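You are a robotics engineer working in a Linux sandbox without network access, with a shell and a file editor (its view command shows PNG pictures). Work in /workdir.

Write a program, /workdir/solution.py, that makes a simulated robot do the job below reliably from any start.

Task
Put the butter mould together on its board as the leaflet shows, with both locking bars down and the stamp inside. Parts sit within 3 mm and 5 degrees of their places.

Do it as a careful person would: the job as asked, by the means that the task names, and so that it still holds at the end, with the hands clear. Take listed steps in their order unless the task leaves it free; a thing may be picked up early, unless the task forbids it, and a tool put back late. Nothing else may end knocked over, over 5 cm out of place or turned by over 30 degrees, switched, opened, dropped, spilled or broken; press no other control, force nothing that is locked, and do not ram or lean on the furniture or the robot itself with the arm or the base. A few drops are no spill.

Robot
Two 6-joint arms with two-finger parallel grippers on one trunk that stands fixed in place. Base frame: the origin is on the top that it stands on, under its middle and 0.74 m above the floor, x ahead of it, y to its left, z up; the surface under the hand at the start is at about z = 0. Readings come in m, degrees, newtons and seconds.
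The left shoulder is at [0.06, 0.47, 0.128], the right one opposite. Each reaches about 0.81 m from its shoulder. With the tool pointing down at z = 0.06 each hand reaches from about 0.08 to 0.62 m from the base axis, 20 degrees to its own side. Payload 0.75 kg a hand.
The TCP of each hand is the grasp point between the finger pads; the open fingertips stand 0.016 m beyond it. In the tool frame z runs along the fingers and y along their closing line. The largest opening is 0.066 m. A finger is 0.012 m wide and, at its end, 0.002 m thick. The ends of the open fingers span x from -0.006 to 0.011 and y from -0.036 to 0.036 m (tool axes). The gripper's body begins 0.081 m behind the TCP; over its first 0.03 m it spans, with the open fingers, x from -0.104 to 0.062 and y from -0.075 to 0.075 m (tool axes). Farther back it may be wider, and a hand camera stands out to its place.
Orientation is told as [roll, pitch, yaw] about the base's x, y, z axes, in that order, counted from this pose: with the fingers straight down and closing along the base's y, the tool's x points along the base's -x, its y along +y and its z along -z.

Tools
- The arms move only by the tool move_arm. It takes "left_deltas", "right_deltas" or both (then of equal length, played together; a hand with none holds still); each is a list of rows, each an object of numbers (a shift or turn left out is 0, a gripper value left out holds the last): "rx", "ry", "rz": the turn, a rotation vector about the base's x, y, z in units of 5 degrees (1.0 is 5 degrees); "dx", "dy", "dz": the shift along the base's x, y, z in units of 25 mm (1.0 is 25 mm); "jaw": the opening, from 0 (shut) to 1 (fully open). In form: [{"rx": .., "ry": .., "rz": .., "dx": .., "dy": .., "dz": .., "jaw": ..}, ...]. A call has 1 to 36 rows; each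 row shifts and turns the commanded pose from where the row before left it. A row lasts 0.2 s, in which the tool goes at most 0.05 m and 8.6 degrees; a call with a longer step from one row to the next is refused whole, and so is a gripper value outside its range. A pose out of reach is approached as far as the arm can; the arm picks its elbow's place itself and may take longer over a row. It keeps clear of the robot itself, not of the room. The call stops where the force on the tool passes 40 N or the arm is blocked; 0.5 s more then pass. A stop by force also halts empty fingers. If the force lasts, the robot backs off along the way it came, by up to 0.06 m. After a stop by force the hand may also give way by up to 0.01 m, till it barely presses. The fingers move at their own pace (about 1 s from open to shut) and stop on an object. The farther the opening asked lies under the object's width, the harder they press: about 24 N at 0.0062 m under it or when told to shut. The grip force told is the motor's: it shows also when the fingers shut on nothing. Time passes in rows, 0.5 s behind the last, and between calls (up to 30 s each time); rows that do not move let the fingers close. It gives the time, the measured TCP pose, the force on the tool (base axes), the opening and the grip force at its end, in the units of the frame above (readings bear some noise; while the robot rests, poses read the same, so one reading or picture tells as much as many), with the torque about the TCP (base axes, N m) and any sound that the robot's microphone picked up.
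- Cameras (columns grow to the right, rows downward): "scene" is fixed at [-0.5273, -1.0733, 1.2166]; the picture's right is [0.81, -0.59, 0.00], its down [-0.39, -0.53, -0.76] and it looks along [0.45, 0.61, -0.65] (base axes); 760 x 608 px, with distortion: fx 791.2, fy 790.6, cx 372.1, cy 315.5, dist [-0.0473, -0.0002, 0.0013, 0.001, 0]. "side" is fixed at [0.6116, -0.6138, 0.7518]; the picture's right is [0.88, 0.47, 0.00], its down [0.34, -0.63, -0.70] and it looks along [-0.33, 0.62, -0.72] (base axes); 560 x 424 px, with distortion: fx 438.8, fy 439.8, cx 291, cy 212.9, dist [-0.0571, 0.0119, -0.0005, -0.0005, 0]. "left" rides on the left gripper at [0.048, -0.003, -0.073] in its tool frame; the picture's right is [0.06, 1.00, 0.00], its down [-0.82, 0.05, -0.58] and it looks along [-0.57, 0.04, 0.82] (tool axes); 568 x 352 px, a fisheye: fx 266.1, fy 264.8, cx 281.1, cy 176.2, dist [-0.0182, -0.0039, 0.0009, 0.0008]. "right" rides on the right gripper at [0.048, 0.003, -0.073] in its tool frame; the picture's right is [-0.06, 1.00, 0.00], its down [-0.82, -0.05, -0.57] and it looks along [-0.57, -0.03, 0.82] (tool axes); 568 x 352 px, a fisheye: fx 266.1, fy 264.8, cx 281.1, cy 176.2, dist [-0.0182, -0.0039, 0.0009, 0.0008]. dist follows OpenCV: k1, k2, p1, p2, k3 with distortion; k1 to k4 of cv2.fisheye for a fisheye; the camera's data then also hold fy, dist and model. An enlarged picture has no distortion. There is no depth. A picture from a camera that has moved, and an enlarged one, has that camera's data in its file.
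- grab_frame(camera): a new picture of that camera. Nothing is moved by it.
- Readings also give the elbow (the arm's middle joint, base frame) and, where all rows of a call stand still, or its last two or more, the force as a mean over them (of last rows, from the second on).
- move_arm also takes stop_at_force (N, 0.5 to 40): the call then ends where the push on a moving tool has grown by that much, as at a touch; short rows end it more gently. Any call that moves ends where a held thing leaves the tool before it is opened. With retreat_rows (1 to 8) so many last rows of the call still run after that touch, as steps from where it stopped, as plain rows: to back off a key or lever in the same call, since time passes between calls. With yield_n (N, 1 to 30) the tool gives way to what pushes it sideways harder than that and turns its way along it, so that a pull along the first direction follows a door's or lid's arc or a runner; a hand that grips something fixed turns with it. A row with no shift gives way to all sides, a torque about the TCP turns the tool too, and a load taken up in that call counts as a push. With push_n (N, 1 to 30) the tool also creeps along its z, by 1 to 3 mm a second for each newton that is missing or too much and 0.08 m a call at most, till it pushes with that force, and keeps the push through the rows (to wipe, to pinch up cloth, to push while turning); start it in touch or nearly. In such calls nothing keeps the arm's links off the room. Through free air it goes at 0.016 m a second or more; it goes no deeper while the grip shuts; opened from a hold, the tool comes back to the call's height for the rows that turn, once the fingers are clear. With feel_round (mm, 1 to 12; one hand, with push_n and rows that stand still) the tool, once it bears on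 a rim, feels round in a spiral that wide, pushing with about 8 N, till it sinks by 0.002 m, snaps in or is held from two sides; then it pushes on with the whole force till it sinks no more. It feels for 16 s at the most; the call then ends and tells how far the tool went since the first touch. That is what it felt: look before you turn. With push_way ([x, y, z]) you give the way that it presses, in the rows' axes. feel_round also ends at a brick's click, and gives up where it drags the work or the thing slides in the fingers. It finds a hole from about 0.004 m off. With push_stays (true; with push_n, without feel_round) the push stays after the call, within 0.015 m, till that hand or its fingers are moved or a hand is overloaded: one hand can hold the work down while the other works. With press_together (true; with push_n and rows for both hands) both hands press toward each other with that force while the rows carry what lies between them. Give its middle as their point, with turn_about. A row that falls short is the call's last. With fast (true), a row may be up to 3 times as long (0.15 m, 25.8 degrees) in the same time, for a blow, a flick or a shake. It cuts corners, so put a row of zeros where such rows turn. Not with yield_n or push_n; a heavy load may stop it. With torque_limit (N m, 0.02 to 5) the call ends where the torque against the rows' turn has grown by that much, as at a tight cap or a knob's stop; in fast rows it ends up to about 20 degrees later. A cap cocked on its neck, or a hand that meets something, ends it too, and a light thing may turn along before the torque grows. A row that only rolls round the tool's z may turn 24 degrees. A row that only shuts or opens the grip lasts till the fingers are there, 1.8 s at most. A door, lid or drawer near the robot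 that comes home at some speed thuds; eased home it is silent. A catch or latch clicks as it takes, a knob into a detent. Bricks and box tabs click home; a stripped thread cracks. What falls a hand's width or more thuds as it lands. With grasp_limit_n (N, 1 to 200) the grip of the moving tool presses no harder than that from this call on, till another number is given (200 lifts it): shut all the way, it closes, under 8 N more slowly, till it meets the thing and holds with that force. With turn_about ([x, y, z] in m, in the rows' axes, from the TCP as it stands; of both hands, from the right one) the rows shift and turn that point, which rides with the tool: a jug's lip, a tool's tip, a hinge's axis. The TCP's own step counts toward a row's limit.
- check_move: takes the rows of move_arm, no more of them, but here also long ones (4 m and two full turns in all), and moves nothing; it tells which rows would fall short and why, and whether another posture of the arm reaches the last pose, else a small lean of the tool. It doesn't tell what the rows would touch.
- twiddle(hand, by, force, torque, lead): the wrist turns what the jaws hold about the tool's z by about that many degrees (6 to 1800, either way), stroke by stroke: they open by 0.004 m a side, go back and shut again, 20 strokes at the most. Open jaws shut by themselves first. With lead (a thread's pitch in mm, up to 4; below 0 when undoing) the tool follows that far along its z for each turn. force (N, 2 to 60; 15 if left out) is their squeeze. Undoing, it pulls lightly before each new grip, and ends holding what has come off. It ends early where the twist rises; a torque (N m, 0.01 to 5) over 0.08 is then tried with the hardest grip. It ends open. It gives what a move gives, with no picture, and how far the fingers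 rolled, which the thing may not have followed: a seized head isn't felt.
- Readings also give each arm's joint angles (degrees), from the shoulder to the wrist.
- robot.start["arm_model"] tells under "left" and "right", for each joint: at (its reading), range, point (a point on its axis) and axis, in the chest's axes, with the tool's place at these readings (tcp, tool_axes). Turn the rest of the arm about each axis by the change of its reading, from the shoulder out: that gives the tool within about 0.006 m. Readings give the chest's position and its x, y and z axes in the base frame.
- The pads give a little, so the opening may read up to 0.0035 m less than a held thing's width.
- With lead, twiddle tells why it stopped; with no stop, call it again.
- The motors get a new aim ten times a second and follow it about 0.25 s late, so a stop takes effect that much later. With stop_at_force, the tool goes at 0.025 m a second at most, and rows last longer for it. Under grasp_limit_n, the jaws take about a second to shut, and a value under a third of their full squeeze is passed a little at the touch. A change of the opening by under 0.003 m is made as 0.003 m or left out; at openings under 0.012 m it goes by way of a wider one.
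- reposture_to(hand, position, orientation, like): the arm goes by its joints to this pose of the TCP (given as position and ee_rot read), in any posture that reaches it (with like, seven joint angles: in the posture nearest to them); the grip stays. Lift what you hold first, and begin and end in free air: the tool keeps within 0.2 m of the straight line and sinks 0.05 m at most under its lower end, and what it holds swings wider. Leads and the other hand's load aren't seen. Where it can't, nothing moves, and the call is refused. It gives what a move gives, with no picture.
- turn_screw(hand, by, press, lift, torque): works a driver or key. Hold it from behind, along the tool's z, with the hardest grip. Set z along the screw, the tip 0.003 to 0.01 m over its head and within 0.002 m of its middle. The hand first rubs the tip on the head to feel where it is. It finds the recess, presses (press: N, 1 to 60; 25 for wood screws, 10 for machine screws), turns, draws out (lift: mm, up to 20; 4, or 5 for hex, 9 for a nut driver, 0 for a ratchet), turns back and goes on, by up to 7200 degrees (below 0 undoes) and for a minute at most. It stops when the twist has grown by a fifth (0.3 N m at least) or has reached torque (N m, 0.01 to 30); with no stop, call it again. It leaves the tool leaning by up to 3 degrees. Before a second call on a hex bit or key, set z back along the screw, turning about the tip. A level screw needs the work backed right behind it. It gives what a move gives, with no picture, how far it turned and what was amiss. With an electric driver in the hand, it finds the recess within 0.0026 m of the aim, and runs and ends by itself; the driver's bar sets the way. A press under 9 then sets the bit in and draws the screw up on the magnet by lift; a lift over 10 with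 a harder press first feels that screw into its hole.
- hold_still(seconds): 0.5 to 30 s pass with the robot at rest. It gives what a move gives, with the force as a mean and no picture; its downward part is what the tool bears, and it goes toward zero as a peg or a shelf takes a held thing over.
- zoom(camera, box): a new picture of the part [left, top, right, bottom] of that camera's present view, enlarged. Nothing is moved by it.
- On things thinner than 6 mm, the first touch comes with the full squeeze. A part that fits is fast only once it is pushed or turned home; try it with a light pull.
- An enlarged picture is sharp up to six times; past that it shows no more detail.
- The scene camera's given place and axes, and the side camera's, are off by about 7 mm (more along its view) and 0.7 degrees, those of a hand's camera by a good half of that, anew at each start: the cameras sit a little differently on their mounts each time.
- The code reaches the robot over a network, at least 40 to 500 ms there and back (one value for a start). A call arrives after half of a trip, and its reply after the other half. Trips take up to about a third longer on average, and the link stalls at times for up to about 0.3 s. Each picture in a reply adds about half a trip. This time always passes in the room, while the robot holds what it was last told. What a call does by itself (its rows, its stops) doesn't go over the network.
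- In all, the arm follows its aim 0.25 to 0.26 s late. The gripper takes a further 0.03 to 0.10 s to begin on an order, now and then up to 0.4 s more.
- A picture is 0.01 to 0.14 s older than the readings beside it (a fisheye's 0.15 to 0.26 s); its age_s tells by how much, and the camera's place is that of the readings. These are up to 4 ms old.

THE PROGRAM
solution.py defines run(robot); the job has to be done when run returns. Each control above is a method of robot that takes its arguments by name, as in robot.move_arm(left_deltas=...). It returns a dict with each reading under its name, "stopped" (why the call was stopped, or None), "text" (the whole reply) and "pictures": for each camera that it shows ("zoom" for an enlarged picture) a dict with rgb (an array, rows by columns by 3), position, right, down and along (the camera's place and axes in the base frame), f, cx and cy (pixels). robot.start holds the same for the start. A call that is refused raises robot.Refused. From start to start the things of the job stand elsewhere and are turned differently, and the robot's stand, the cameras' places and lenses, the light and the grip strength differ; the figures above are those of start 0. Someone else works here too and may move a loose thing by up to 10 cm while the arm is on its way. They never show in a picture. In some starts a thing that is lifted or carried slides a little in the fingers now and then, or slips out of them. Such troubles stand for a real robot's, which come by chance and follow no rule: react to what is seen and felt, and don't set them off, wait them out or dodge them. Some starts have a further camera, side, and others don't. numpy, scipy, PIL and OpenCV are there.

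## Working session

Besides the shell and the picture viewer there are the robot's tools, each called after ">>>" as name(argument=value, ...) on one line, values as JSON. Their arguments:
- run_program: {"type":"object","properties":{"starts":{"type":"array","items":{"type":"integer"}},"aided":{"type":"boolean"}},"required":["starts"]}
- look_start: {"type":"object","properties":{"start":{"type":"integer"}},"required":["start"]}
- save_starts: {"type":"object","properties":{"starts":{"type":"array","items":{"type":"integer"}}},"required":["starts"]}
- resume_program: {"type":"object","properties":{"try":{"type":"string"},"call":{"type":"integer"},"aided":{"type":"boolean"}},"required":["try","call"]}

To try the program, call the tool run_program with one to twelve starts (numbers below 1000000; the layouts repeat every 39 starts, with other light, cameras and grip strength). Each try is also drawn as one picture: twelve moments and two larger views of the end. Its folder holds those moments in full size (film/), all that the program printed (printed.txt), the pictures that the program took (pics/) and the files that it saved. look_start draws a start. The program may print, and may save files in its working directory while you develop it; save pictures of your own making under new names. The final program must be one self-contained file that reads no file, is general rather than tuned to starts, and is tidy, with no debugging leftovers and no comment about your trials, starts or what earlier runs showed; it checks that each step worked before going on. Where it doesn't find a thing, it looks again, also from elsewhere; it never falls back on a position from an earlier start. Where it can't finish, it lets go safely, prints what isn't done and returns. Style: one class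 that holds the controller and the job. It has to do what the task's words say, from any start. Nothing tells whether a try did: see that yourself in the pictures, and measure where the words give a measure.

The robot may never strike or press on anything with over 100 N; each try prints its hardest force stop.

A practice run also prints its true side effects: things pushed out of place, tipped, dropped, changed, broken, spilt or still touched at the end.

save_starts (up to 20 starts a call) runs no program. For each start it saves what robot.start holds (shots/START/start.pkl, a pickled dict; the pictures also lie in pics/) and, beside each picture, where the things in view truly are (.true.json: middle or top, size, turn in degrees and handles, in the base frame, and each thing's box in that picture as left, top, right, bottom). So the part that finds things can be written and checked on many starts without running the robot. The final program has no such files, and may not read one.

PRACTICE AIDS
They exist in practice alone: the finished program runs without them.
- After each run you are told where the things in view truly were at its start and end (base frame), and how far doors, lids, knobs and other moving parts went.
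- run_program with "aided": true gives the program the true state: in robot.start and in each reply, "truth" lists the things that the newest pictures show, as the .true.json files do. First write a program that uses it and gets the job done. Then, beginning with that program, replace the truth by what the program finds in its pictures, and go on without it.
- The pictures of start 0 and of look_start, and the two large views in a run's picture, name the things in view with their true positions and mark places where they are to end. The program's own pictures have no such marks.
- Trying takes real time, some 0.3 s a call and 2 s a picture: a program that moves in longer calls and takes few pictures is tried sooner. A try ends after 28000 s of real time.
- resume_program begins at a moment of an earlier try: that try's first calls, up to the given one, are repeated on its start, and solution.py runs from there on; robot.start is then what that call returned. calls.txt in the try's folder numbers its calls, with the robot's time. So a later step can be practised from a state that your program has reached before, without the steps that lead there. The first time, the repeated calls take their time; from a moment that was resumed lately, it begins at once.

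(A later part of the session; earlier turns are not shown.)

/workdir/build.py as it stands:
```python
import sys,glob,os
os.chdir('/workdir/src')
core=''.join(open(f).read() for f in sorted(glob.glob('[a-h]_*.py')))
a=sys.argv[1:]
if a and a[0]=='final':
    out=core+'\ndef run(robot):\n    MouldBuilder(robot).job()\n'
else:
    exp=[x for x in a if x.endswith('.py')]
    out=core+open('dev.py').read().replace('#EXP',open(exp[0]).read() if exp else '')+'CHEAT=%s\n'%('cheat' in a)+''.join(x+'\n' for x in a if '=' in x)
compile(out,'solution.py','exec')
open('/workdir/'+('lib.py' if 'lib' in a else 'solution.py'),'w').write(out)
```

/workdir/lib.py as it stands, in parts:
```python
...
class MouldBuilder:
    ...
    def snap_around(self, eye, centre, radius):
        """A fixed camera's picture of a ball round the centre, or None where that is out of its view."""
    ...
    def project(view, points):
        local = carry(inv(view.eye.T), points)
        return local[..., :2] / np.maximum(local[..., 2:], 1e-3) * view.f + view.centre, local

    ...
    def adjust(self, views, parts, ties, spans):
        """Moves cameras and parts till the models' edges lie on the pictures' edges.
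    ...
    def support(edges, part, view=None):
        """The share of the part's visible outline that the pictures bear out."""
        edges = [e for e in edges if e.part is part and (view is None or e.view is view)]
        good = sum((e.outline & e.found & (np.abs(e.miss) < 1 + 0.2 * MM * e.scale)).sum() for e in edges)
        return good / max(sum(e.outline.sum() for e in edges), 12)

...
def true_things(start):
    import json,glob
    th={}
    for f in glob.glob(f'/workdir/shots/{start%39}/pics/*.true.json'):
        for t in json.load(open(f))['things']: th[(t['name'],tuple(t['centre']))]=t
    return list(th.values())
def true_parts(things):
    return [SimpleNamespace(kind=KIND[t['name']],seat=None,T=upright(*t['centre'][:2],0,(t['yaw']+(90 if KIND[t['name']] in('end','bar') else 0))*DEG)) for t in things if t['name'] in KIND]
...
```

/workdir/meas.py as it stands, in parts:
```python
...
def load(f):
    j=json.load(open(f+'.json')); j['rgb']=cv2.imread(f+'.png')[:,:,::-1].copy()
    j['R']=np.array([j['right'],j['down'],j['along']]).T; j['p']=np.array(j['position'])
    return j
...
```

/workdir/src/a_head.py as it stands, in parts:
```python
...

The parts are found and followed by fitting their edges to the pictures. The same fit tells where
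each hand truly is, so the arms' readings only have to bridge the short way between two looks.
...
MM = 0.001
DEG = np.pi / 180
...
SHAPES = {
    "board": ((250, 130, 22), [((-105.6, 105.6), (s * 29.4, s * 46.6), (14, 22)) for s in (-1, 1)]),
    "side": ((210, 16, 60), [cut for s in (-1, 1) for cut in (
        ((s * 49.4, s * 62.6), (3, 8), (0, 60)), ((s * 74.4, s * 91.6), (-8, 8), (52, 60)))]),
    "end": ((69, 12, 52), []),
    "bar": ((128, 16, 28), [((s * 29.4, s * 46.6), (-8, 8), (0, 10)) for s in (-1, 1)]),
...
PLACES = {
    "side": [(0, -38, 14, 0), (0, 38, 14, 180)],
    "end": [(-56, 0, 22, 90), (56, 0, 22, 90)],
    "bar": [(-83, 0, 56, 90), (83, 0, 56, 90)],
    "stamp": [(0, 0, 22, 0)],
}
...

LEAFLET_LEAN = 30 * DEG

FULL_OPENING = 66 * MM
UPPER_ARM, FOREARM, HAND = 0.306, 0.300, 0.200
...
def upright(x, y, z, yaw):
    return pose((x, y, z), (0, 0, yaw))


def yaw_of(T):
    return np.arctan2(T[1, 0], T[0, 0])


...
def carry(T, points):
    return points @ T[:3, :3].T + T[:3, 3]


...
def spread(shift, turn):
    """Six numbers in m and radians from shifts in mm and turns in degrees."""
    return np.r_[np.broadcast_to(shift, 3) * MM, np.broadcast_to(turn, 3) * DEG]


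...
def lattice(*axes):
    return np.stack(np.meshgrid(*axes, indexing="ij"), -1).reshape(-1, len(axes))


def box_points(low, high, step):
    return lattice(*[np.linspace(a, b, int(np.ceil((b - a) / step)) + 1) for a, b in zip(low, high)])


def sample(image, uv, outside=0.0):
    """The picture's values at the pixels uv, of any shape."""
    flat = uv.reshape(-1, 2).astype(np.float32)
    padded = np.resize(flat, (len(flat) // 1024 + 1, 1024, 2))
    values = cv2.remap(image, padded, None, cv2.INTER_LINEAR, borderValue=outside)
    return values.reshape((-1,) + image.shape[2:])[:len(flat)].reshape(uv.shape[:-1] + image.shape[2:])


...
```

>>> run_program(starts=[0,2,3,4,5,6,7,8,9,10,11,34])

```text
start 0: the program ran to its end; ended at 11 s after 18 calls; force stops 0; side effects: none; picture: runs/012_start0/film.png
truly, at the start (base frame, m): mould board middle [0.281, 0.003, 0.011], turned -81.0 degrees; grooved mould side middle [0.234, 0.324, 0.03], turned 56.0 degrees; mould end middle [0.151, -0.191, 0.026], turned -87.0 degrees; notched locking bar middle [0.222, -0.381, 0.014], turned 51.0 degrees; grooved mould side middle [0.34, 0.3, 0.03], turned 87.0 degrees; mould end middle [0.284, -0.203, 0.026], turned -119.0 degrees; notched locking bar middle [0.402, -0.209, 0.014], turned -163.0 degrees; butter stamp middle [0.501, 0.357, 0.042], turned 171.0 degrees; mould leaflet middle [0.602, 0.041, 0.133], turned -85.0 degrees
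truly, at the end (base frame, m): mould board middle [0.281, 0.003, 0.011], turned -81.0 degrees; grooved mould side middle [0.234, 0.324, 0.03], turned 56.0 degrees; mould end middle [0.151, -0.191, 0.026], turned -87.0 degrees; notched locking bar middle [0.222, -0.381, 0.014], turned 51.0 degrees; grooved mould side middle [0.34, 0.3, 0.03], turned 87.0 degrees; mould end middle [0.284, -0.203, 0.026], turned -119.0 degrees; notched locking bar middle [0.402, -0.209, 0.014], turned -163.0 degrees; butter stamp middle [0.501, 0.357, 0.042], turned 171.0 degrees

start 2: the program ran to its end; ended at 19 s after 18 calls; force stops 0; side effects: none; picture: runs/012_start2/film.png
truly, at the start (base frame, m): mould board middle [0.353, 0.009, 0.011], turned -8.0 degrees; grooved mould side middle [0.173, 0.325, 0.03], turned 67.0 degrees; mould end middle [0.161, -0.231, 0.026], turned -92.0 degrees; notched locking bar middle [0.251, -0.16, 0.014], turned -116.0 degrees; grooved mould side middle [0.35, 0.283, 0.03], turned 81.0 degrees; mould end middle [0.248, -0.289, 0.026], turned -94.0 degrees; notched locking bar middle [0.378, -0.338, 0.014], turned -98.0 degrees; butter stamp middle [0.463, 0.316, 0.042], turned -67.0 degrees; mould leaflet middle [0.611, -0.055, 0.133], turned -93.0 degrees
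truly, at the end (base frame, m): mould board middle [0.353, 0.009, 0.011], turned -8.0 degrees; grooved mould side middle [0.173, 0.325, 0.03], turned 67.0 degrees; mould end middle [0.161, -0.231, 0.026], turned -92.0 degrees; notched locking bar middle [0.251, -0.16, 0.014], turned -116.0 degrees; grooved mould side middle [0.35, 0.283, 0.03], turned 81.0 degrees; mould end middle [0.248, -0.289, 0.026], turned -94.0 degrees; notched locking bar middle [0.378, -0.338, 0.014], turned -98.0 degrees; butter stamp middle [0.463, 0.316, 0.042], turned -67.0 degrees

start 3: the program ran to its end; ended at 13 s after 18 calls; force stops 0; side effects: none; picture: runs/012_start3/film.png
truly, at the start (base frame, m): mould board middle [0.171, -0.022, 0.011], turned -85.0 degrees; grooved mould side middle [0.32, 0.044, 0.03], turned 110.0 degrees; mould end middle [0.181, -0.192, 0.026], turned -96.0 degrees; notched locking bar middle [0.318, -0.255, 0.014], turned 108.0 degrees; grooved mould side middle [0.125, 0.252, 0.03], turned 55.0 degrees; mould end middle [0.042, -0.275, 0.026], turned -99.0 degrees; notched locking bar middle [0.035, -0.161, 0.014], turned -10.0 degrees; butter stamp middle [0.375, 0.344, 0.042], turned -53.0 degrees; mould leaflet middle [0.492, 0.039, 0.133], turned -92.0 degrees
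truly, at the end (base frame, m): mould board middle [0.171, -0.022, 0.011], turned -85.0 degrees; grooved mould side middle [0.32, 0.044, 0.03], turned 110.0 degrees; mould end middle [0.181, -0.192, 0.026], turned -96.0 degrees; notched locking bar middle [0.318, -0.255, 0.014], turned 108.0 degrees; grooved mould side middle [0.125, 0.252, 0.03], turned 55.0 degrees; mould end middle [0.042, -0.275, 0.026], turned -99.0 degrees; notched locking bar middle [0.035, -0.161, 0.014], turned -10.0 degrees; butter stamp middle [0.375, 0.344, 0.042], turned -53.0 degrees

start 4: the program ran to its end; ended at 13 s after 18 calls; force stops 0; side effects: none; picture: runs/012_start4/film.png
truly, at the start (base frame, m): mould board middle [0.221, -0.05, 0.011], turned -96.0 degrees; grooved mould side middle [0.099, 0.21, 0.03], turned 139.0 degrees; mould end middle [0.162, -0.253, 0.026], turned -115.0 degrees; notched locking bar middle [0.268, -0.313, 0.014], turned 4.0 degrees; grooved mould side middle [0.27, 0.211, 0.03], turned -87.0 degrees; mould end middle [0.076, -0.283, 0.026], turned -79.0 degrees; notched locking bar middle [0.404, -0.193, 0.014], turned 10.0 degrees; butter stamp middle [0.386, 0.149, 0.042], turned -120.0 degrees; mould leaflet middle [0.586, -0.013, 0.133], turned -89.0 degrees
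truly, at the end (base frame, m): mould board middle [0.221, -0.05, 0.011], turned -96.0 degrees; grooved mould side middle [0.099, 0.21, 0.03], turned 139.0 degrees; mould end middle [0.162, -0.253, 0.026], turned -115.0 degrees; notched locking bar middle [0.268, -0.313, 0.014], turned 4.0 degrees; grooved mould side middle [0.27, 0.211, 0.03], turned -87.0 degrees; mould end middle [0.076, -0.283, 0.026], turned -79.0 degrees; notched locking bar middle [0.404, -0.193, 0.014], turned 10.0 degrees; butter stamp middle [0.386, 0.149, 0.042], turned -120.0 degrees

start 5: the program ran to its end; ended at 10 s after 18 calls; force stops 0; side effects: none; picture: runs/012_start5/film.png
truly, at the start (base frame, m): mould board middle [0.38, -0.011, 0.011], turned 58.0 degrees; grooved mould side middle [0.163, -0.029, 0.03], turned -67.0 degrees; mould end middle [0.134, -0.189, 0.026], turned -90.0 degrees; notched locking bar middle [0.469, -0.242, 0.014], turned -152.0 degrees; grooved mould side middle [0.383, 0.379, 0.03], turned 15.0 degrees; mould end middle [0.36, -0.257, 0.026], turned -96.0 degrees; notched locking bar middle [0.319, -0.366, 0.014], turned -88.0 degrees; butter stamp middle [0.346, 0.216, 0.042], turned 74.0 degrees; mould leaflet middle [0.619, 0.024, 0.133], turned -90.0 degrees
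truly, at the end (base frame, m): mould board middle [0.38, -0.011, 0.011], turned 58.0 degrees; grooved mould side middle [0.163, -0.029, 0.03], turned -67.0 degrees; mould end middle [0.134, -0.189, 0.026], turned -90.0 degrees; notched locking bar middle [0.469, -0.242, 0.014], turned -152.0 degrees; grooved mould side middle [0.383, 0.379, 0.03], turned 15.0 degrees; mould end middle [0.36, -0.257, 0.026], turned -96.0 degrees; notched locking bar middle [0.319, -0.366, 0.014], turned -88.0 degrees; butter stamp middle [0.346, 0.216, 0.042], turned 74.0 degrees

start 6: the program ran to its end; ended at 9 s after 18 calls; force stops 0; side effects: none; picture: runs/012_start6/film.png
truly, at the start (base frame, m): mould board middle [0.182, 0.068, 0.011], turned -70.0 degrees; grooved mould side middle [0.427, 0.003, 0.03], turned -60.0 degrees; mould end middle [0.165, -0.199, 0.026], turned -121.0 degrees; notched locking bar middle [0.251, -0.38, 0.014], turned 117.0 degrees; grooved mould side middle [0.131, 0.284, 0.03], turned 7.0 degrees; mould end middle [0.256, -0.218, 0.026], turned -63.0 degrees; notched locking bar middle [0.33, -0.232, 0.014], turned -169.0 degrees; butter stamp middle [0.388, 0.257, 0.042], turned -135.0 degrees; mould leaflet middle [0.613, 0.035, 0.133], turned -94.0 degrees
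truly, at the end (base frame, m): mould board middle [0.182, 0.068, 0.011], turned -70.0 degrees; grooved mould side middle [0.427, 0.003, 0.03], turned -60.0 degrees; mould end middle [0.165, -0.199, 0.026], turned -121.0 degrees; notched locking bar middle [0.251, -0.38, 0.014], turned 117.0 degrees; grooved mould side middle [0.131, 0.284, 0.03], turned 7.0 degrees; mould end middle [0.256, -0.218, 0.026], turned -63.0 degrees; notched locking bar middle [0.33, -0.232, 0.014], turned -169.0 degrees; butter stamp middle [0.388, 0.257, 0.042], turned -135.0 degrees

start 7: the program ran to its end; ended at 17 s after 18 calls; force stops 0; side effects: none; picture: runs/012_start7/film.png
truly, at the start (base frame, m): mould board middle [0.162, 0.08, 0.011], turned -89.0 degrees; grooved mould side middle [-0.127, 0.076, 0.03], turned 54.0 degrees; mould end middle [0.045, -0.119, 0.026], turned -65.0 degrees; notched locking bar middle [0.225, -0.379, 0.014], turned 25.0 degrees; grooved mould side middle [0.279, 0.2, 0.03], turned -83.0 degrees; mould end middle [-0.044, -0.269, 0.026], turned -77.0 degrees; notched locking bar middle [0.193, -0.148, 0.014], turned 16.0 degrees; butter stamp middle [0.009, 0.218, 0.042], turned -102.0 degrees; mould leaflet middle [0.439, -0.018, 0.133], turned -89.0 degrees
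truly, at the end (base frame, m): mould board middle [0.162, 0.08, 0.011], turned -89.0 degrees; grooved mould side middle [-0.127, 0.076, 0.03], turned 54.0 degrees; mould end middle [0.045, -0.119, 0.026], turned -65.0 degrees; notched locking bar middle [0.225, -0.379, 0.014], turned 25.0 degrees; grooved mould side middle [0.279, 0.2, 0.03], turned -83.0 degrees; mould end middle [-0.044, -0.269, 0.026], turned -77.0 degrees; notched locking bar middle [0.193, -0.148, 0.014], turned 16.0 degrees; butter stamp middle [0.009, 0.218, 0.042], turned -102.0 degrees

start 8: the program ran to its end; ended at 10 s after 18 calls; force stops 0; side effects: none; picture: runs/012_start8/film.png
truly, at the start (base frame, m): mould board middle [0.28, -0.034, 0.011], turned -83.0 degrees; grooved mould side middle [0.246, 0.2, 0.03], turned -156.0 degrees; mould end middle [0.337, -0.226, 0.026], turned -78.0 degrees; notched locking bar middle [0.485, -0.201, 0.014], turned 1.0 degrees; grooved mould side middle [0.424, 0.401, 0.03], turned 33.0 degrees; mould end middle [0.123, -0.248, 0.026], turned -81.0 degrees; notched locking bar middle [0.266, -0.369, 0.014], turned 43.0 degrees; butter stamp middle [0.448, -0.024, 0.042], turned -83.0 degrees; mould leaflet middle [0.636, -0.014, 0.133], turned -87.0 degrees
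truly, at the end (base frame, m): mould board middle [0.28, -0.034, 0.011], turned -83.0 degrees; grooved mould side middle [0.246, 0.2, 0.03], turned -156.0 degrees; mould end middle [0.337, -0.226, 0.026], turned -78.0 degrees; notched locking bar middle [0.485, -0.201, 0.014], turned 1.0 degrees; grooved mould side middle [0.424, 0.401, 0.03], turned 33.0 degrees; mould end middle [0.123, -0.248, 0.026], turned -81.0 degrees; notched locking bar middle [0.266, -0.369, 0.014], turned 43.0 degrees; butter stamp middle [0.448, -0.024, 0.042], turned -83.0 degrees

start 9: the program ran to its end; ended at 20 s after 18 calls; force stops 0; side effects: none; picture: runs/012_start9/film.png
truly, at the start (base frame, m): mould board middle [0.197, -0.077, 0.011], turned -81.0 degrees; grooved mould side middle [0.202, 0.234, 0.03], turned 101.0 degrees; mould end middle [0.165, -0.268, 0.026], turned -73.0 degrees; notched locking bar middle [0.355, -0.345, 0.014], turned -114.0 degrees; grooved mould side middle [0.365, 0.337, 0.03], turned -167.0 degrees; mould end middle [0.072, -0.276, 0.026], turned -99.0 degrees; notched locking bar middle [0.386, -0.152, 0.014], turned -36.0 degrees; butter stamp middle [0.377, 0.182, 0.042], turned -159.0 degrees; mould leaflet middle [0.591, -0.024, 0.133], turned -90.0 degrees
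truly, at the end (base frame, m): mould board middle [0.197, -0.077, 0.011], turned -81.0 degrees; grooved mould side middle [0.202, 0.234, 0.03], turned 101.0 degrees; mould end middle [0.165, -0.268, 0.026], turned -73.0 degrees; notched locking bar middle [0.355, -0.345, 0.014], turned -114.0 degrees; grooved mould side middle [0.365, 0.337, 0.03], turned -167.0 degrees; mould end middle [0.072, -0.276, 0.026], turned -99.0 degrees; notched locking bar middle [0.386, -0.152, 0.014], turned -36.0 degrees; butter stamp middle [0.377, 0.182, 0.042], turned -159.0 degrees

start 10: the program ran to its end; ended at 16 s after 18 calls; force stops 0; side effects: none; picture: runs/012_start10/film.png
truly, at the start (base frame, m): mould board middle [0.361, -0.025, 0.011], turned 84.0 degrees; grooved mould side middle [0.117, 0.227, 0.03], turned -132.0 degrees; mould end middle [0.203, -0.143, 0.026], turned -98.0 degrees; notched locking bar middle [0.144, 0.017, 0.014], turned 162.0 degrees; grooved mould side middle [0.281, 0.26, 0.03], turned 71.0 degrees; mould end middle [0.268, -0.252, 0.026], turned -79.0 degrees; notched locking bar middle [0.442, -0.27, 0.014], turned -85.0 degrees; butter stamp middle [0.479, 0.33, 0.042], turned -66.0 degrees; mould leaflet middle [0.564, 0.0, 0.133], turned -87.0 degrees
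truly, at the end (base frame, m): mould board middle [0.361, -0.025, 0.011], turned 84.0 degrees; grooved mould side middle [0.117, 0.227, 0.03], turned -132.0 degrees; mould end middle [0.203, -0.143, 0.026], turned -98.0 degrees; notched locking bar middle [0.144, 0.017, 0.014], turned 162.0 degrees; grooved mould side middle [0.281, 0.26, 0.03], turned 71.0 degrees; mould end middle [0.268, -0.252, 0.026], turned -79.0 degrees; notched locking bar middle [0.442, -0.27, 0.014], turned -85.0 degrees; butter stamp middle [0.479, 0.33, 0.042], turned -66.0 degrees

start 11: the program ran to its end; ended at 9 s after 18 calls; force stops 0; side effects: none; picture: runs/012_start11/film.png
truly, at the start (base frame, m): mould board middle [0.293, 0.047, 0.011], turned -86.0 degrees; grooved mould side middle [0.37, 0.433, 0.03], turned 13.0 degrees; mould end middle [0.163, -0.197, 0.026], turned -84.0 degrees; notched locking bar middle [0.411, -0.082, 0.014], turned 14.0 degrees; grooved mould side middle [0.442, 0.164, 0.03], turned 67.0 degrees; mould end middle [0.286, -0.169, 0.026], turned -89.0 degrees; notched locking bar middle [0.337, -0.256, 0.014], turned 7.0 degrees; butter stamp middle [0.089, 0.285, 0.042], turned 102.0 degrees; mould leaflet middle [0.622, -0.013, 0.133], turned -89.0 degrees
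truly, at the end (base frame, m): mould board middle [0.293, 0.047, 0.011], turned -86.0 degrees; grooved mould side middle [0.37, 0.433, 0.03], turned 13.0 degrees; mould end middle [0.163, -0.197, 0.026], turned -84.0 degrees; notched locking bar middle [0.411, -0.082, 0.014], turned 14.0 degrees; grooved mould side middle [0.442, 0.164, 0.03], turned 67.0 degrees; mould end middle [0.286, -0.169, 0.026], turned -89.0 degrees; notched locking bar middle [0.337, -0.256, 0.014], turned 7.0 degrees; butter stamp middle [0.089, 0.285, 0.042], turned 102.0 degrees

start 34: the program ran to its end; ended at 18 s after 18 calls; force stops 0; side effects: none; picture: runs/012_start34/film.png
truly, at the start (base frame, m): mould board middle [0.295, 0.055, 0.011], turned 14.0 degrees; grooved mould side middle [0.041, -0.108, 0.03], turned 23.0 degrees; mould end middle [0.305, 0.227, 0.026], turned 80.0 degrees; notched locking bar middle [-0.028, 0.141, 0.014], turned -20.0 degrees; grooved mould side middle [0.314, -0.221, 0.03], turned 14.0 degrees; mould end middle [0.287, 0.31, 0.026], turned 79.0 degrees; notched locking bar middle [0.053, 0.179, 0.014], turned 6.0 degrees; butter stamp middle [0.143, -0.3, 0.042], turned -108.0 degrees
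truly, at the end (base frame, m): mould board middle [0.295, 0.055, 0.011], turned 14.0 degrees; grooved mould side middle [0.041, -0.108, 0.03], turned 23.0 degrees; mould end middle [0.305, 0.227, 0.026], turned 80.0 degrees; notched locking bar middle [-0.028, 0.141, 0.014], turned -20.0 degrees; grooved mould side middle [0.314, -0.221, 0.03], turned 14.0 degrees; mould end middle [0.287, 0.31, 0.026], turned 79.0 degrees; notched locking bar middle [0.053, 0.179, 0.014], turned 6.0 degrees; butter stamp middle [0.143, -0.3, 0.042], turned -108.0 degrees
```

```bash
cd /workdir; cat > sv.py <<'EOF'
import pickle,sys,cv2,numpy as np
ims=[]
for s in sys.argv[1:]:
    rec,reads=pickle.load(open(f'runs/012_start{s}/survey.pkl','rb'))
    row=[]
    for ph,name,box,p in rec:
        im=cv2.imdecode(p['rgb'],1)[:,:,::-1].copy(); h=300
        im=cv2.resize(im,(375,300),interpolation=cv2.INTER_AREA); cv2.putText(im,f'{s} {ph} {name} f{p["f"]:.0f}',(3,15),0,.5,(0,255,255),1)
        if name in('scene','side') or p['f']<200: row.append(im)
    while len(row)%6: row.append(np.zeros_like(row[0]))
    ims+= [np.hstack(row[k:k+6]) for k in range(0,len(row),6)]
cv2.imwrite('m.png',np.vstack(ims))
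EOF
python3 sv.py 7 34
```

```text
(no output)
```

View /workdir/m.png

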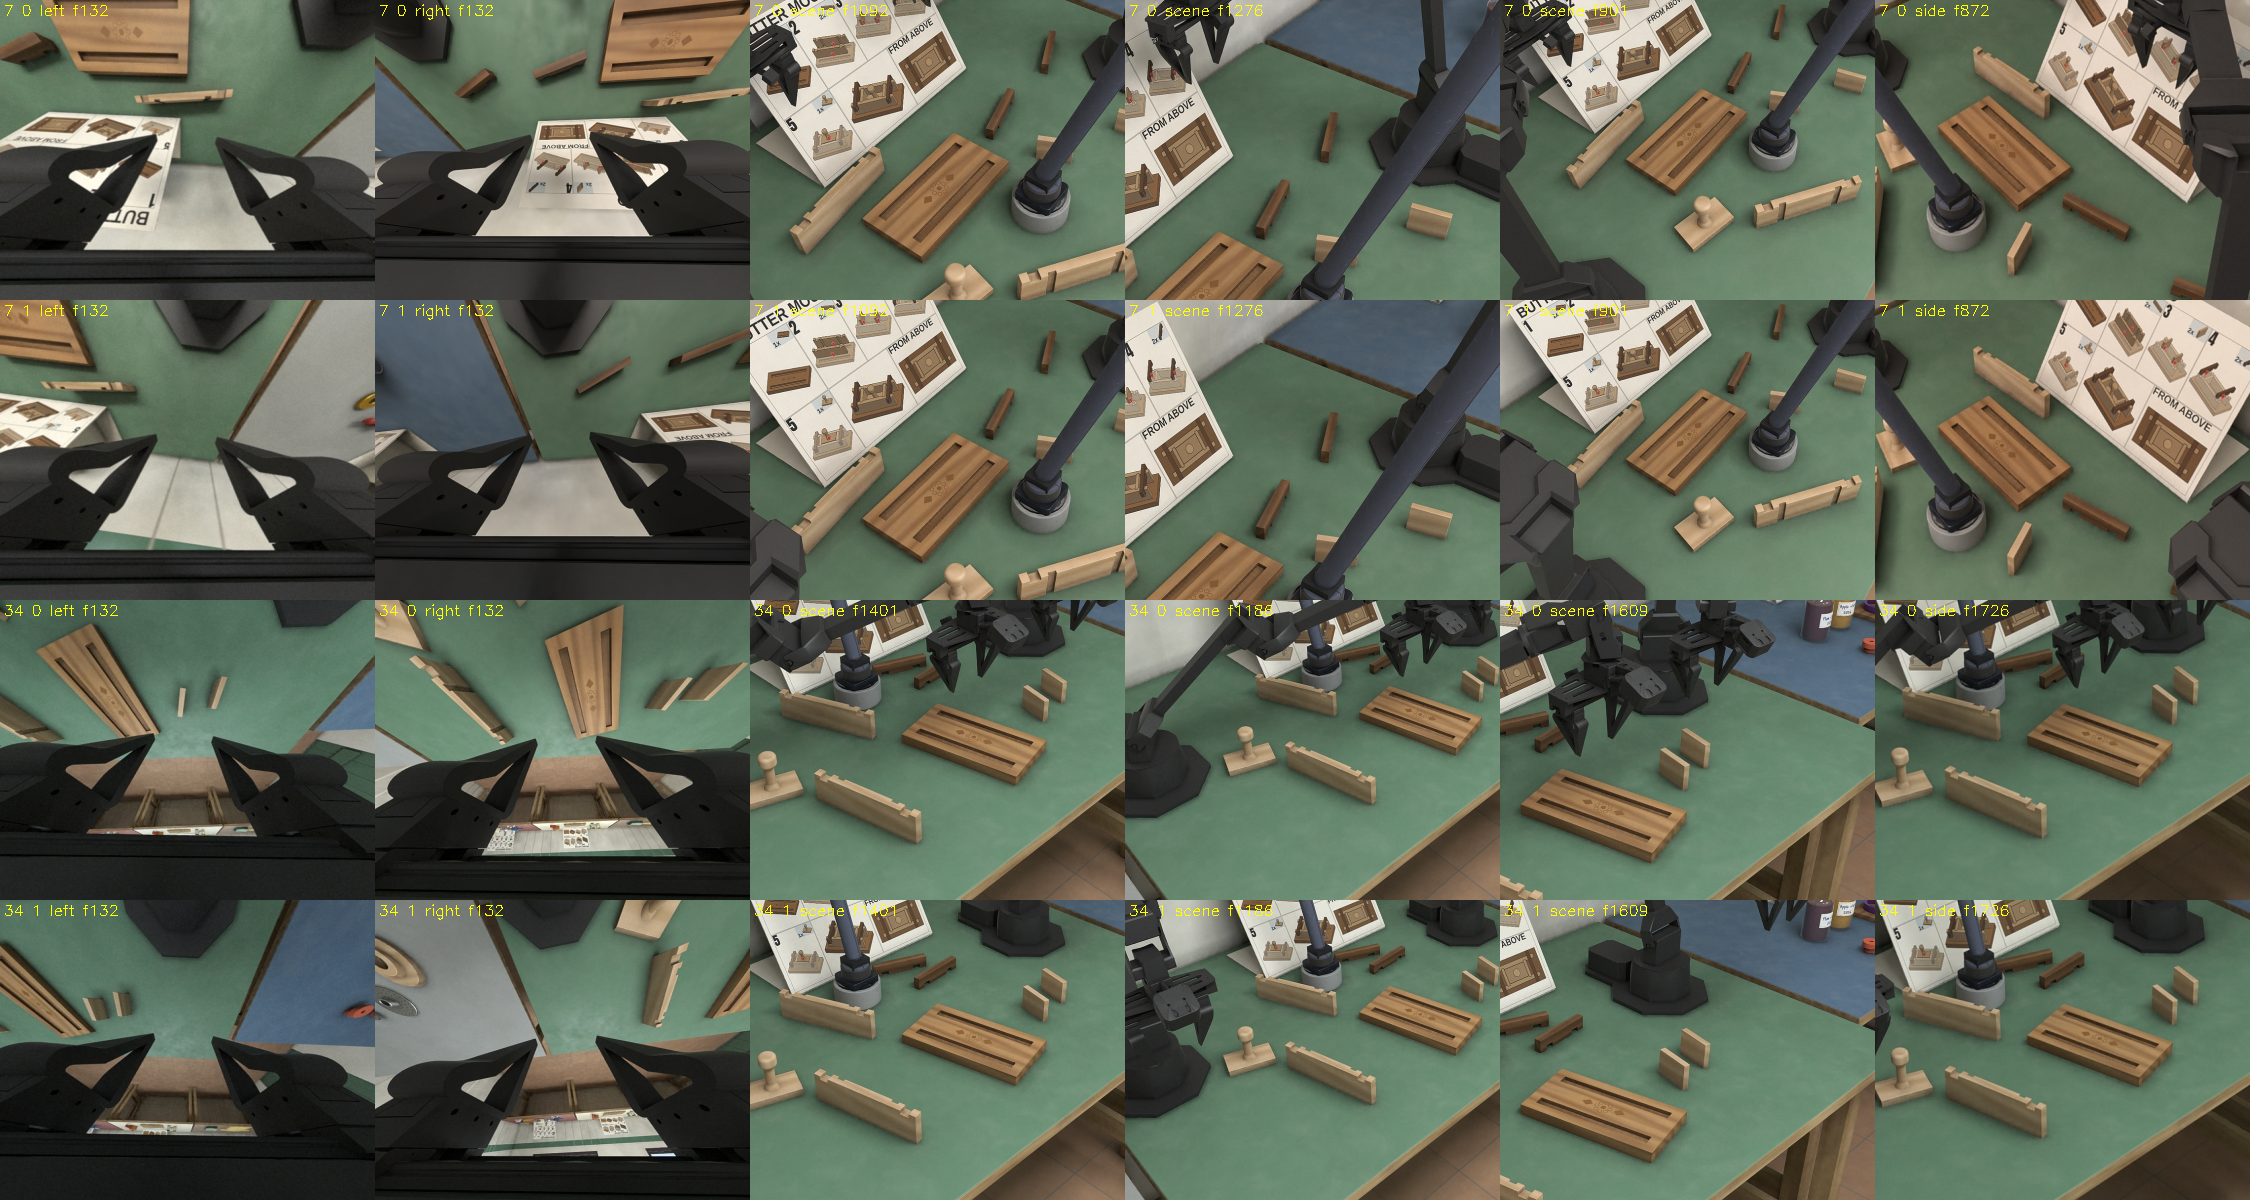

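```bash
cd /workdir; cat > src/f_survey.py <<'EOF'
    # ---- Finding the parts ----

    def missing(self):
        kinds = [part.kind for part in self.parts]
        return [kind for kind in SHAPES for _ in range(len(PLACES.get(kind, [None])) - kinds.count(kind))]

    def cover(self, view, parts):
        """The pixels that the parts take up."""
        mask = np.zeros(view.wood.shape, np.uint8)
        for part in parts:
            for low, high in self.models[part.kind].hull:
                uv, local = self.project(view, carry(part.T, box_points(low, high, 30 * MM)))
                if (local[:, 2] > 0.02).any():
                    cv2.fillConvexPoly(mask, cv2.convexHull(np.round(uv[local[:, 2] > 0.02]).astype(np.int32)), 1)
        return mask > 0

    def guesses(self, view, kind):
        """Poses on the table, the best first, at which a part of this kind would fill a patch of wood."""
        length, width, height = self.models[kind].size
        evidence = (view.wood & ~self.cover(view, self.parts)).astype(np.float32) - view.table
        xs, ys = np.arange(-0.3, 0.7, CELL), np.arange(-0.7, 0.7, CELL)
        uv, local = self.project(view, lattice(xs, ys, np.linspace(0.1, 0.9, 4) * height))
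        footprints = (sample(evidence, uv) * (local[:, 2] > 0.02)).reshape(len(xs), len(ys), -1).min(2)
        half = int(np.hypot(length, width) / 2 / CELL) + 4
        offsets = lattice(*[np.arange(-half, half + 1) * CELL] * 2, [0])
        yaws = np.linspace(0, np.pi, int(np.pi * length / 2 / CELL / 1.5), endpoint=False)
        scores = []
        for yaw in yaws:
            beyond = (np.abs(carry(upright(0, 0, 0, -yaw), offsets)[:, :2]) - [length / 2, width / 2]).max(1) / CELL
            inside, ring = np.clip(-beyond, 0, 1), np.clip(1.5 - np.abs(beyond - 2), 0, 1)
            kernel = (inside / inside.sum() - ring / ring.sum()).reshape(2 * half + 1, -1)
            scores.append(cv2.filter2D(footprints, -1, kernel))
        score, turn = np.max(scores, axis=0), np.argmax(scores, axis=0)
        peaks = np.argwhere((score > 0.9) & (score == cv2.dilate(score, np.ones((9, 9)))))
        peaks = sorted(map(tuple, peaks), key=lambda peak: -score[peak])[:4]
        self.dbg = [score[p] for p in peaks]
        return [upright(xs[i], ys[j], 0, yaws[turn[i, j]]) for i, j in peaks]

    def proves(self, view, part):
        """Fits a guess to the picture, and tells whether the picture bears it out."""
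        start = part.T
        edges = self.adjust([view], [part], [(part, None, start, spread((10, 10, 3), (0.1, 0.1, 8)))], (7, 5, 4, 3, 2, 2))
        own = self.cover(view, [part])
        open_to_view = own & ~self.cover(view, self.parts) & ~view.robot
        uv, local = self.project(view, carry(part.T, self.models[part.kind].body))
        in_picture = ((uv > 0) & (uv < view.size) & (local[:, 2:] > 0.02)).all(1).mean()
        shown = in_picture * open_to_view.sum() / max(own.sum(), 1)
        filled = (view.wood & open_to_view).sum() / max(open_to_view.sum(), 1)
        around = (cv2.dilate(own.astype(np.uint8), np.ones((9, 9))) > 0) & ~(cv2.dilate(own.astype(np.uint8), np.ones((5, 5))) > 0)
        self.dbg2 = (self.support(edges, part), shown, filled, view.table[around].mean(), (view.wood & ~self.cover(view, self.parts))[around].mean(), own.sum() / 1000)
        return self.support(edges, part) > 0.75 and shown > 0.6 and filled > 0.85
EOF
python3 - <<'EOF'
s=open('/workdir/src/a_head.py').read()
s=s.replace('LEAFLET_LEAN = 30 * DEG\n','LEAFLET_LEAN = 30 * DEG\nCELL = 4 * MM  # of the map on which parts are searched for\n')
open('/workdir/src/a_head.py','w').write(s)
EOF
python3 build.py lib
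cat > rp.py <<'EOF'
from lib import *
import sys
class Replay:
    class Refused(Exception): pass
    def __init__(s,n):
        s.start=pickle.load(open(f'/workdir/shots/{n}/start.pkl','rb')); s.rec,s.reads=pickle.load(open(f'/workdir/runs/012_start{n}/survey.pkl','rb')); s.phase=0
    def zoom(s,camera,box):
        c=[r for r in s.rec if r[0]==s.phase and r[1]==camera]
        p=dict(min(c,key=lambda r:np.abs(np.subtract(r[2],box)).sum())[3]); p['rgb']=cv2.imdecode(p['rgb'],1)
        return {'pictures':{'zoom':p}}
ALL=[0,2,3,4,5,6,7,8,9,10,11,34]
def nearest(part,truth):
    q=min(truth,key=lambda q:np.linalg.norm(q.T[:2,3]-part.T[:2,3])+(q.kind!=part.kind)*.03)
    return q,np.linalg.norm(q.T[:2,3]-part.T[:2,3])/MM,((yaw_of(part.T)-yaw_of(q.T))/DEG+90)%180-90
EOF
cat > t10.py <<'EOF'
from rp import *
for n in map(int,sys.argv[1:]) if sys.argv[1:] else ALL:
    r=Replay(n); m=MouldBuilder(r); truth=true_parts(true_things(n)); t=time.time()
    for eye in m.fixed[:1]:
        for y in (0,-.33,.33):
            v=m.snap_around(eye,(.25,y,0),.36)
            if v is None: continue
            for kind in m.missing():
                gs=m.guesses(v,kind)
                for T,sc in zip(gs,m.dbg):
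                    p=SimpleNamespace(kind=kind,T=T,seat=None); ok=m.proves(v,p); q,d,a=nearest(p,truth)
                    good=q.kind==kind and d<50 and abs(a)<5
                    if ok!=good or (ok and m.dbg2[0]<.9) or (not ok and m.dbg2[0]>.6): print(n,y,kind,'%.2f'%sc,'OK' if ok else '--','true' if good else 'FALSE',q.kind,'%.0f %.0f z%.1f'%(d,a,p.T[2,3]/MM),np.round(m.dbg2,2))
                    if ok: m.parts.append(p); break
    print(n,'missing',m.missing(),'%.1fs'%(time.time()-t))
EOF
python3 t10.py
```

```text
0 0 end 0.92 -- true end 10 2 z0.6 [0.45 0.52 0.73 0.53 0.   4.16]
0 0 bar 1.30 -- true bar 17 1 z0.3 [0.68 0.74 0.83 0.67 0.   6.16]
0 0 bar 1.30 -- true bar 17 1 z0.3 [0.68 0.74 0.83 0.67 0.   6.16]
0 0 stamp 1.22 -- true stamp 17 1 z1.0 [1.   0.4  0.93 0.74 0.   3.79]
0 -0.33 bar 1.39 -- FALSE bar 253 39 z-0.3 [0.75 0.8  0.93 0.47 0.14 4.77]
0 -0.33 bar 1.39 OK FALSE bar 246 39 z-0.4 [0.76 0.8  0.93 0.4  0.13 4.71]
0 0.33 stamp 1.21 -- true stamp 17 1 z1.0 [1.   0.52 0.94 0.5  0.   6.23]
0 missing ['end', 'stamp'] 3.0s
2 0 bar 0.96 -- true bar 16 -1 z-10.1 [1.  0.  0.  1.  0.  5.1]
2 0 stamp 1.72 -- true stamp 19 -1 z-6.1 [1.   1.   0.8  0.91 0.   4.17]
2 0 stamp 0.99 -- FALSE end 360 -89 z-0.3 [ 0.6   0.94  0.92  0.45  0.53 11.44]
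2 -0.33 stamp 1.69 -- true stamp 19 -1 z-5.5 [1.   0.99 0.79 0.9  0.   2.88]
2 0.33 stamp 1.73 -- true stamp 20 -1 z-8.0 [0.99 1.   0.82 0.92 0.   5.6 ]
2 0.33 stamp 1.01 OK FALSE side 309 22 z-0.6 [0.88 0.79 0.89 0.85 0.12 9.07]
2 missing [] 2.5s
3 missing [] 2.0s
4 0 side 1.88 OK true side 9 0 z-5.5 [ 0.76  0.99  0.9   0.95  0.   13.49]
4 0 side 1.48 -- true side 19 0 z-0.7 [0.64 0.81 0.8  1.   0.   6.08]
4 0 side 0.91 -- true side 9 0 z-6.3 [ 0.76  0.    0.    0.95  0.   13.43]
4 0 end 1.92 -- true end 11 -1 z-1.9 [1.   1.   0.85 1.   0.   2.49]
4 0 end 1.92 -- true end 11 -1 z-1.9 [1.   1.   0.85 1.   0.   2.49]
4 0 bar 1.93 -- true bar 10 0 z-8.1 [1.   1.   0.83 1.   0.   2.72]
4 0 bar 1.89 -- true bar 11 -0 z-7.2 [1.   1.   0.85 1.   0.   2.76]
4 0 bar 1.93 -- true bar 10 0 z-8.1 [1.   1.   0.83 1.   0.   2.72]
4 0 bar 1.89 -- true bar 11 -0 z-7.2 [1.   1.   0.85 1.   0.   2.76]
4 0 stamp 0.97 -- FALSE stamp 25 -90 z0.1 [0.71 0.43 0.69 0.63 0.03 6.49]
4 -0.33 bar 1.93 -- true bar 10 0 z-8.7 [1.   1.   0.84 1.   0.   3.47]
4 -0.33 bar 1.91 -- true bar 11 -0 z-8.3 [1.   1.   0.85 1.   0.   3.6 ]
4 -0.33 bar 1.93 -- true bar 10 0 z-8.7 [1.   1.   0.84 1.   0.   3.47]
4 -0.33 bar 1.91 -- true bar 11 -0 z-8.3 [1.   1.   0.85 1.   0.   3.6 ]
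4 0.33 bar 1.92 -- true bar 10 0 z-6.1 [1.   1.   0.81 1.   0.   1.93]
4 0.33 bar 1.88 -- true bar 10 -0 z-6.4 [1.   1.   0.82 1.   0.   1.98]
4 0.33 bar 0.91 -- FALSE side 39 -0 z0.8 [0.9  0.   0.   0.63 0.   3.21]
4 0.33 bar 1.92 -- true bar 10 0 z-6.1 [1.   1.   0.81 1.   0.   1.93]
4 0.33 bar 1.88 -- true bar 10 -0 z-6.4 [1.   1.   0.82 1.   0.   1.98]
4 0.33 bar 0.91 -- FALSE side 39 -0 z0.8 [0.9  0.   0.   0.63 0.   3.21]
4 0.33 stamp 0.98 OK FALSE side 273 -49 z-0.3 [0.87 0.79 0.96 0.79 0.18 5.59]
4 missing ['bar', 'bar'] 4.3s
5 0 board 1.40 OK true board 18 -0 z4.5 [ 0.84  0.72  0.99  0.66  0.   31.28]
5 0 side 1.93 OK true side 15 0 z4.3 [0.86 1.   0.94 0.93 0.   5.48]
5 0 side 0.94 -- true side 19 0 z0.9 [0.87 0.01 0.28 0.91 0.   5.45]
5 0 end 1.87 -- FALSE bar 17 0 z0.2 [0.66 0.98 0.93 0.73 0.18 1.47]
5 0 end 1.87 -- FALSE bar 17 0 z0.2 [0.66 0.98 0.93 0.73 0.18 1.47]
5 missing ['stamp'] 3.1s
6 0 side 1.55 -- true side 19 1 z4.8 [ 0.48  0.91  0.81  0.84  0.   14.86]
6 0 side 1.55 -- true side 19 1 z4.8 [ 0.48  0.91  0.81  0.84  0.   14.86]
6 0 bar 1.73 -- true bar 41 0 z5.3 [1.   1.   0.84 1.   0.   3.79]
6 -0.33 bar 1.72 -- true bar 41 0 z5.4 [1.   1.   0.84 1.   0.   4.74]
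6 -0.33 bar 0.96 -- true bar 40 1 z-0.3 [1.   0.01 0.   0.97 0.   3.17]
6 0.33 side 1.57 -- true side 17 0 z0.7 [ 0.47  0.91  0.8   0.85  0.   11.7 ]
6 0.33 side 1.57 -- true side 17 0 z0.7 [ 0.47  0.91  0.8   0.85  0.   11.7 ]
6 0.33 bar 1.41 -- FALSE side 402 -6 z0.6 [0.63 0.94 0.94 0.45 0.09 4.65]
6 missing ['side', 'side', 'bar'] 4.2s
7 0 side 1.59 OK true side 14 -0 z5.2 [ 0.76  1.    0.92  0.82  0.   14.51]
7 0 side 1.51 -- true side 22 0 z-0.2 [ 0.55  0.85  0.88  1.    0.   13.45]
7 0 end 1.82 -- FALSE bar 31 -0 z1.3 [0.66 1.   0.94 0.7  0.13 1.17]
7 0 end 1.81 -- FALSE bar 14 -0 z-0.3 [0.67 1.   0.94 0.74 0.18 1.11]
7 0 end 1.82 -- FALSE bar 31 -0 z1.3 [0.66 1.   0.94 0.7  0.13 1.17]
7 0 end 1.81 -- FALSE bar 14 -0 z-0.3 [0.67 1.   0.94 0.74 0.18 1.11]
7 -0.33 end 0.91 -- FALSE bar 19 -2 z1.1 [0.71 0.11 0.   0.79 0.   1.56]
7 missing ['end'] 3.5s
8 0 side 1.36 -- true side 5 -0 z1.1 [ 0.57  0.71  0.87  0.69  0.   11.64]
8 0 side 1.36 -- true side 5 -0 z1.1 [ 0.57  0.71  0.87  0.69  0.   11.64]
8 0 bar 1.89 -- true bar 2 -3 z-1.6 [0.42 1.   0.79 0.79 0.08 2.19]
8 0 bar 1.89 -- true bar 2 -3 z-1.6 [0.42 1.   0.79 0.79 0.08 2.19]
8 -0.33 bar 1.89 -- true bar 2 -3 z-2.1 [0.39 1.   0.81 0.78 0.1  2.72]
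8 -0.33 bar 0.93 -- true bar 3 0 z-3.6 [1.  0.  0.  1.  0.  3.6]
8 0.33 side 1.35 OK true side 2 -0 z0.4 [0.81 0.69 0.9  0.67 0.   8.36]
8 missing ['bar'] 3.8s
9 0 side 1.44 -- true side 4 1 z2.4 [0.62 0.71 0.87 0.76 0.   9.91]
9 0 side 1.26 OK true side 16 0 z2.0 [0.77 0.65 0.91 1.   0.   8.55]
9 0 side 1.44 -- true side 4 1 z2.4 [0.62 0.71 0.87 0.76 0.   9.91]
9 0 bar 1.90 -- true bar 11 0 z-1.3 [1.   1.   0.83 1.   0.   2.85]
9 0 bar 1.86 -- true bar 14 1 z-0.2 [0.99 1.   0.84 1.   0.   3.92]
9 0 bar 1.90 -- true bar 11 0 z-1.3 [1.   1.   0.83 1.   0.   2.85]
9 0 bar 1.86 -- true bar 14 1 z-0.2 [0.99 1.   0.84 1.   0.   3.92]
9 0 stamp 0.99 -- true stamp 16 -0 z0.2 [1.   0.4  0.89 0.49 0.   8.41]
9 -0.33 bar 1.88 -- true bar 11 0 z-1.7 [1.   1.   0.84 1.   0.   3.54]
9 -0.33 bar 1.88 -- true bar 11 0 z-1.7 [1.   1.   0.84 1.   0.   3.54]
9 -0.33 bar 0.95 -- FALSE end 237 -81 z-0.9 [0.71 0.6  0.88 0.72 0.28 1.94]
9 -0.33 bar 0.93 -- true bar 14 1 z0.1 [1.   0.   0.   1.   0.   4.84]
9 0.33 side 1.43 -- true side 3 1 z1.4 [0.63 0.71 0.86 0.71 0.   7.43]
9 0.33 side 0.95 -- true side 16 0 z1.4 [0.76 0.   0.   1.   0.   9.42]
9 0.33 bar 0.93 -- true bar 13 1 z-1.1 [1.   0.01 0.   1.   0.   2.91]
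9 0.33 stamp 0.99 -- true stamp 15 -0 z0.0 [1.   0.39 0.89 0.49 0.   6.25]
9 missing ['side', 'bar', 'stamp'] 3.8s
10 0 side 1.74 -- true side 38 -1 z5.4 [ 0.73  1.    0.91  1.    0.   15.55]
10 0 side 1.74 -- true side 38 -1 z5.4 [ 0.73  1.    0.91  1.    0.   15.55]
10 0 end 1.62 OK FALSE end 52 -1 z2.5 [1.   1.   0.91 1.   0.   3.25]
10 0 bar 1.75 OK FALSE bar 55 -1 z4.3 [1.   1.   0.87 1.   0.   3.33]
10 0 stamp 1.62 -- FALSE side 55 -1 z-1.0 [0.73 1.   0.73 0.84 0.13 8.78]
10 0 stamp 0.94 -- FALSE stamp 52 -1 z-0.2 [1.   0.36 0.86 1.   0.   2.86]
10 -0.33 stamp 0.90 -- FALSE bar 439 -7 z0.6 [0.79 0.16 0.83 0.31 0.1  4.36]
10 -0.33 stamp 0.90 -- FALSE bar 433 -7 z0.2 [0.8  0.17 0.83 0.26 0.08 5.41]
10 0.33 side 1.73 -- true side 38 -1 z5.2 [ 0.73  1.    0.91  1.    0.   12.62]
10 missing ['side'] 3.1s
11 0 stamp 1.06 -- FALSE side 132 -65 z-0.0 [ 0.62  0.98  0.7   0.44  0.36 11.78]
11 0.33 end 0.96 -- FALSE side 121 -65 z0.1 [0.69 0.8  0.7  0.67 0.09 2.9 ]
11 missing ['end'] 2.9s
34 0 bar 1.42 -- true bar 13 0 z-1.6 [1.   0.92 0.84 0.8  0.   3.34]
34 0 bar 1.05 -- true bar 10 1 z-0.6 [1.   0.52 0.82 0.59 0.   2.86]
34 0 bar 1.42 -- true bar 13 0 z-1.6 [1.   0.92 0.84 0.8  0.   3.34]
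34 0 bar 1.05 -- true bar 10 1 z-0.6 [1.   0.52 0.82 0.59 0.   2.86]
34 -0.33 bar 1.39 -- true bar 12 0 z-1.2 [0.98 0.91 0.82 0.76 0.   2.4 ]
34 -0.33 bar 1.06 -- true bar 10 1 z-0.4 [1.   0.51 0.81 0.59 0.   2.06]
34 -0.33 bar 1.39 -- true bar 12 0 z-1.2 [0.98 0.91 0.82 0.76 0.   2.4 ]
34 -0.33 bar 1.06 -- true bar 10 1 z-0.4 [1.   0.51 0.81 0.59 0.   2.06]
34 0.33 bar 1.23 -- true bar 13 0 z-1.8 [1.   0.75 0.84 1.   0.   3.43]
34 0.33 bar 1.05 -- true bar 10 0 z-0.9 [1.   0.52 0.86 0.58 0.   3.67]
34 0.33 bar 1.23 -- true bar 13 0 z-1.8 [1.   0.75 0.84 1.   0.   3.43]
34 0.33 bar 1.05 -- true bar 10 0 z-0.9 [1.   0.52 0.86 0.58 0.   3.67]
34 missing ['bar', 'bar'] 3.1s
```

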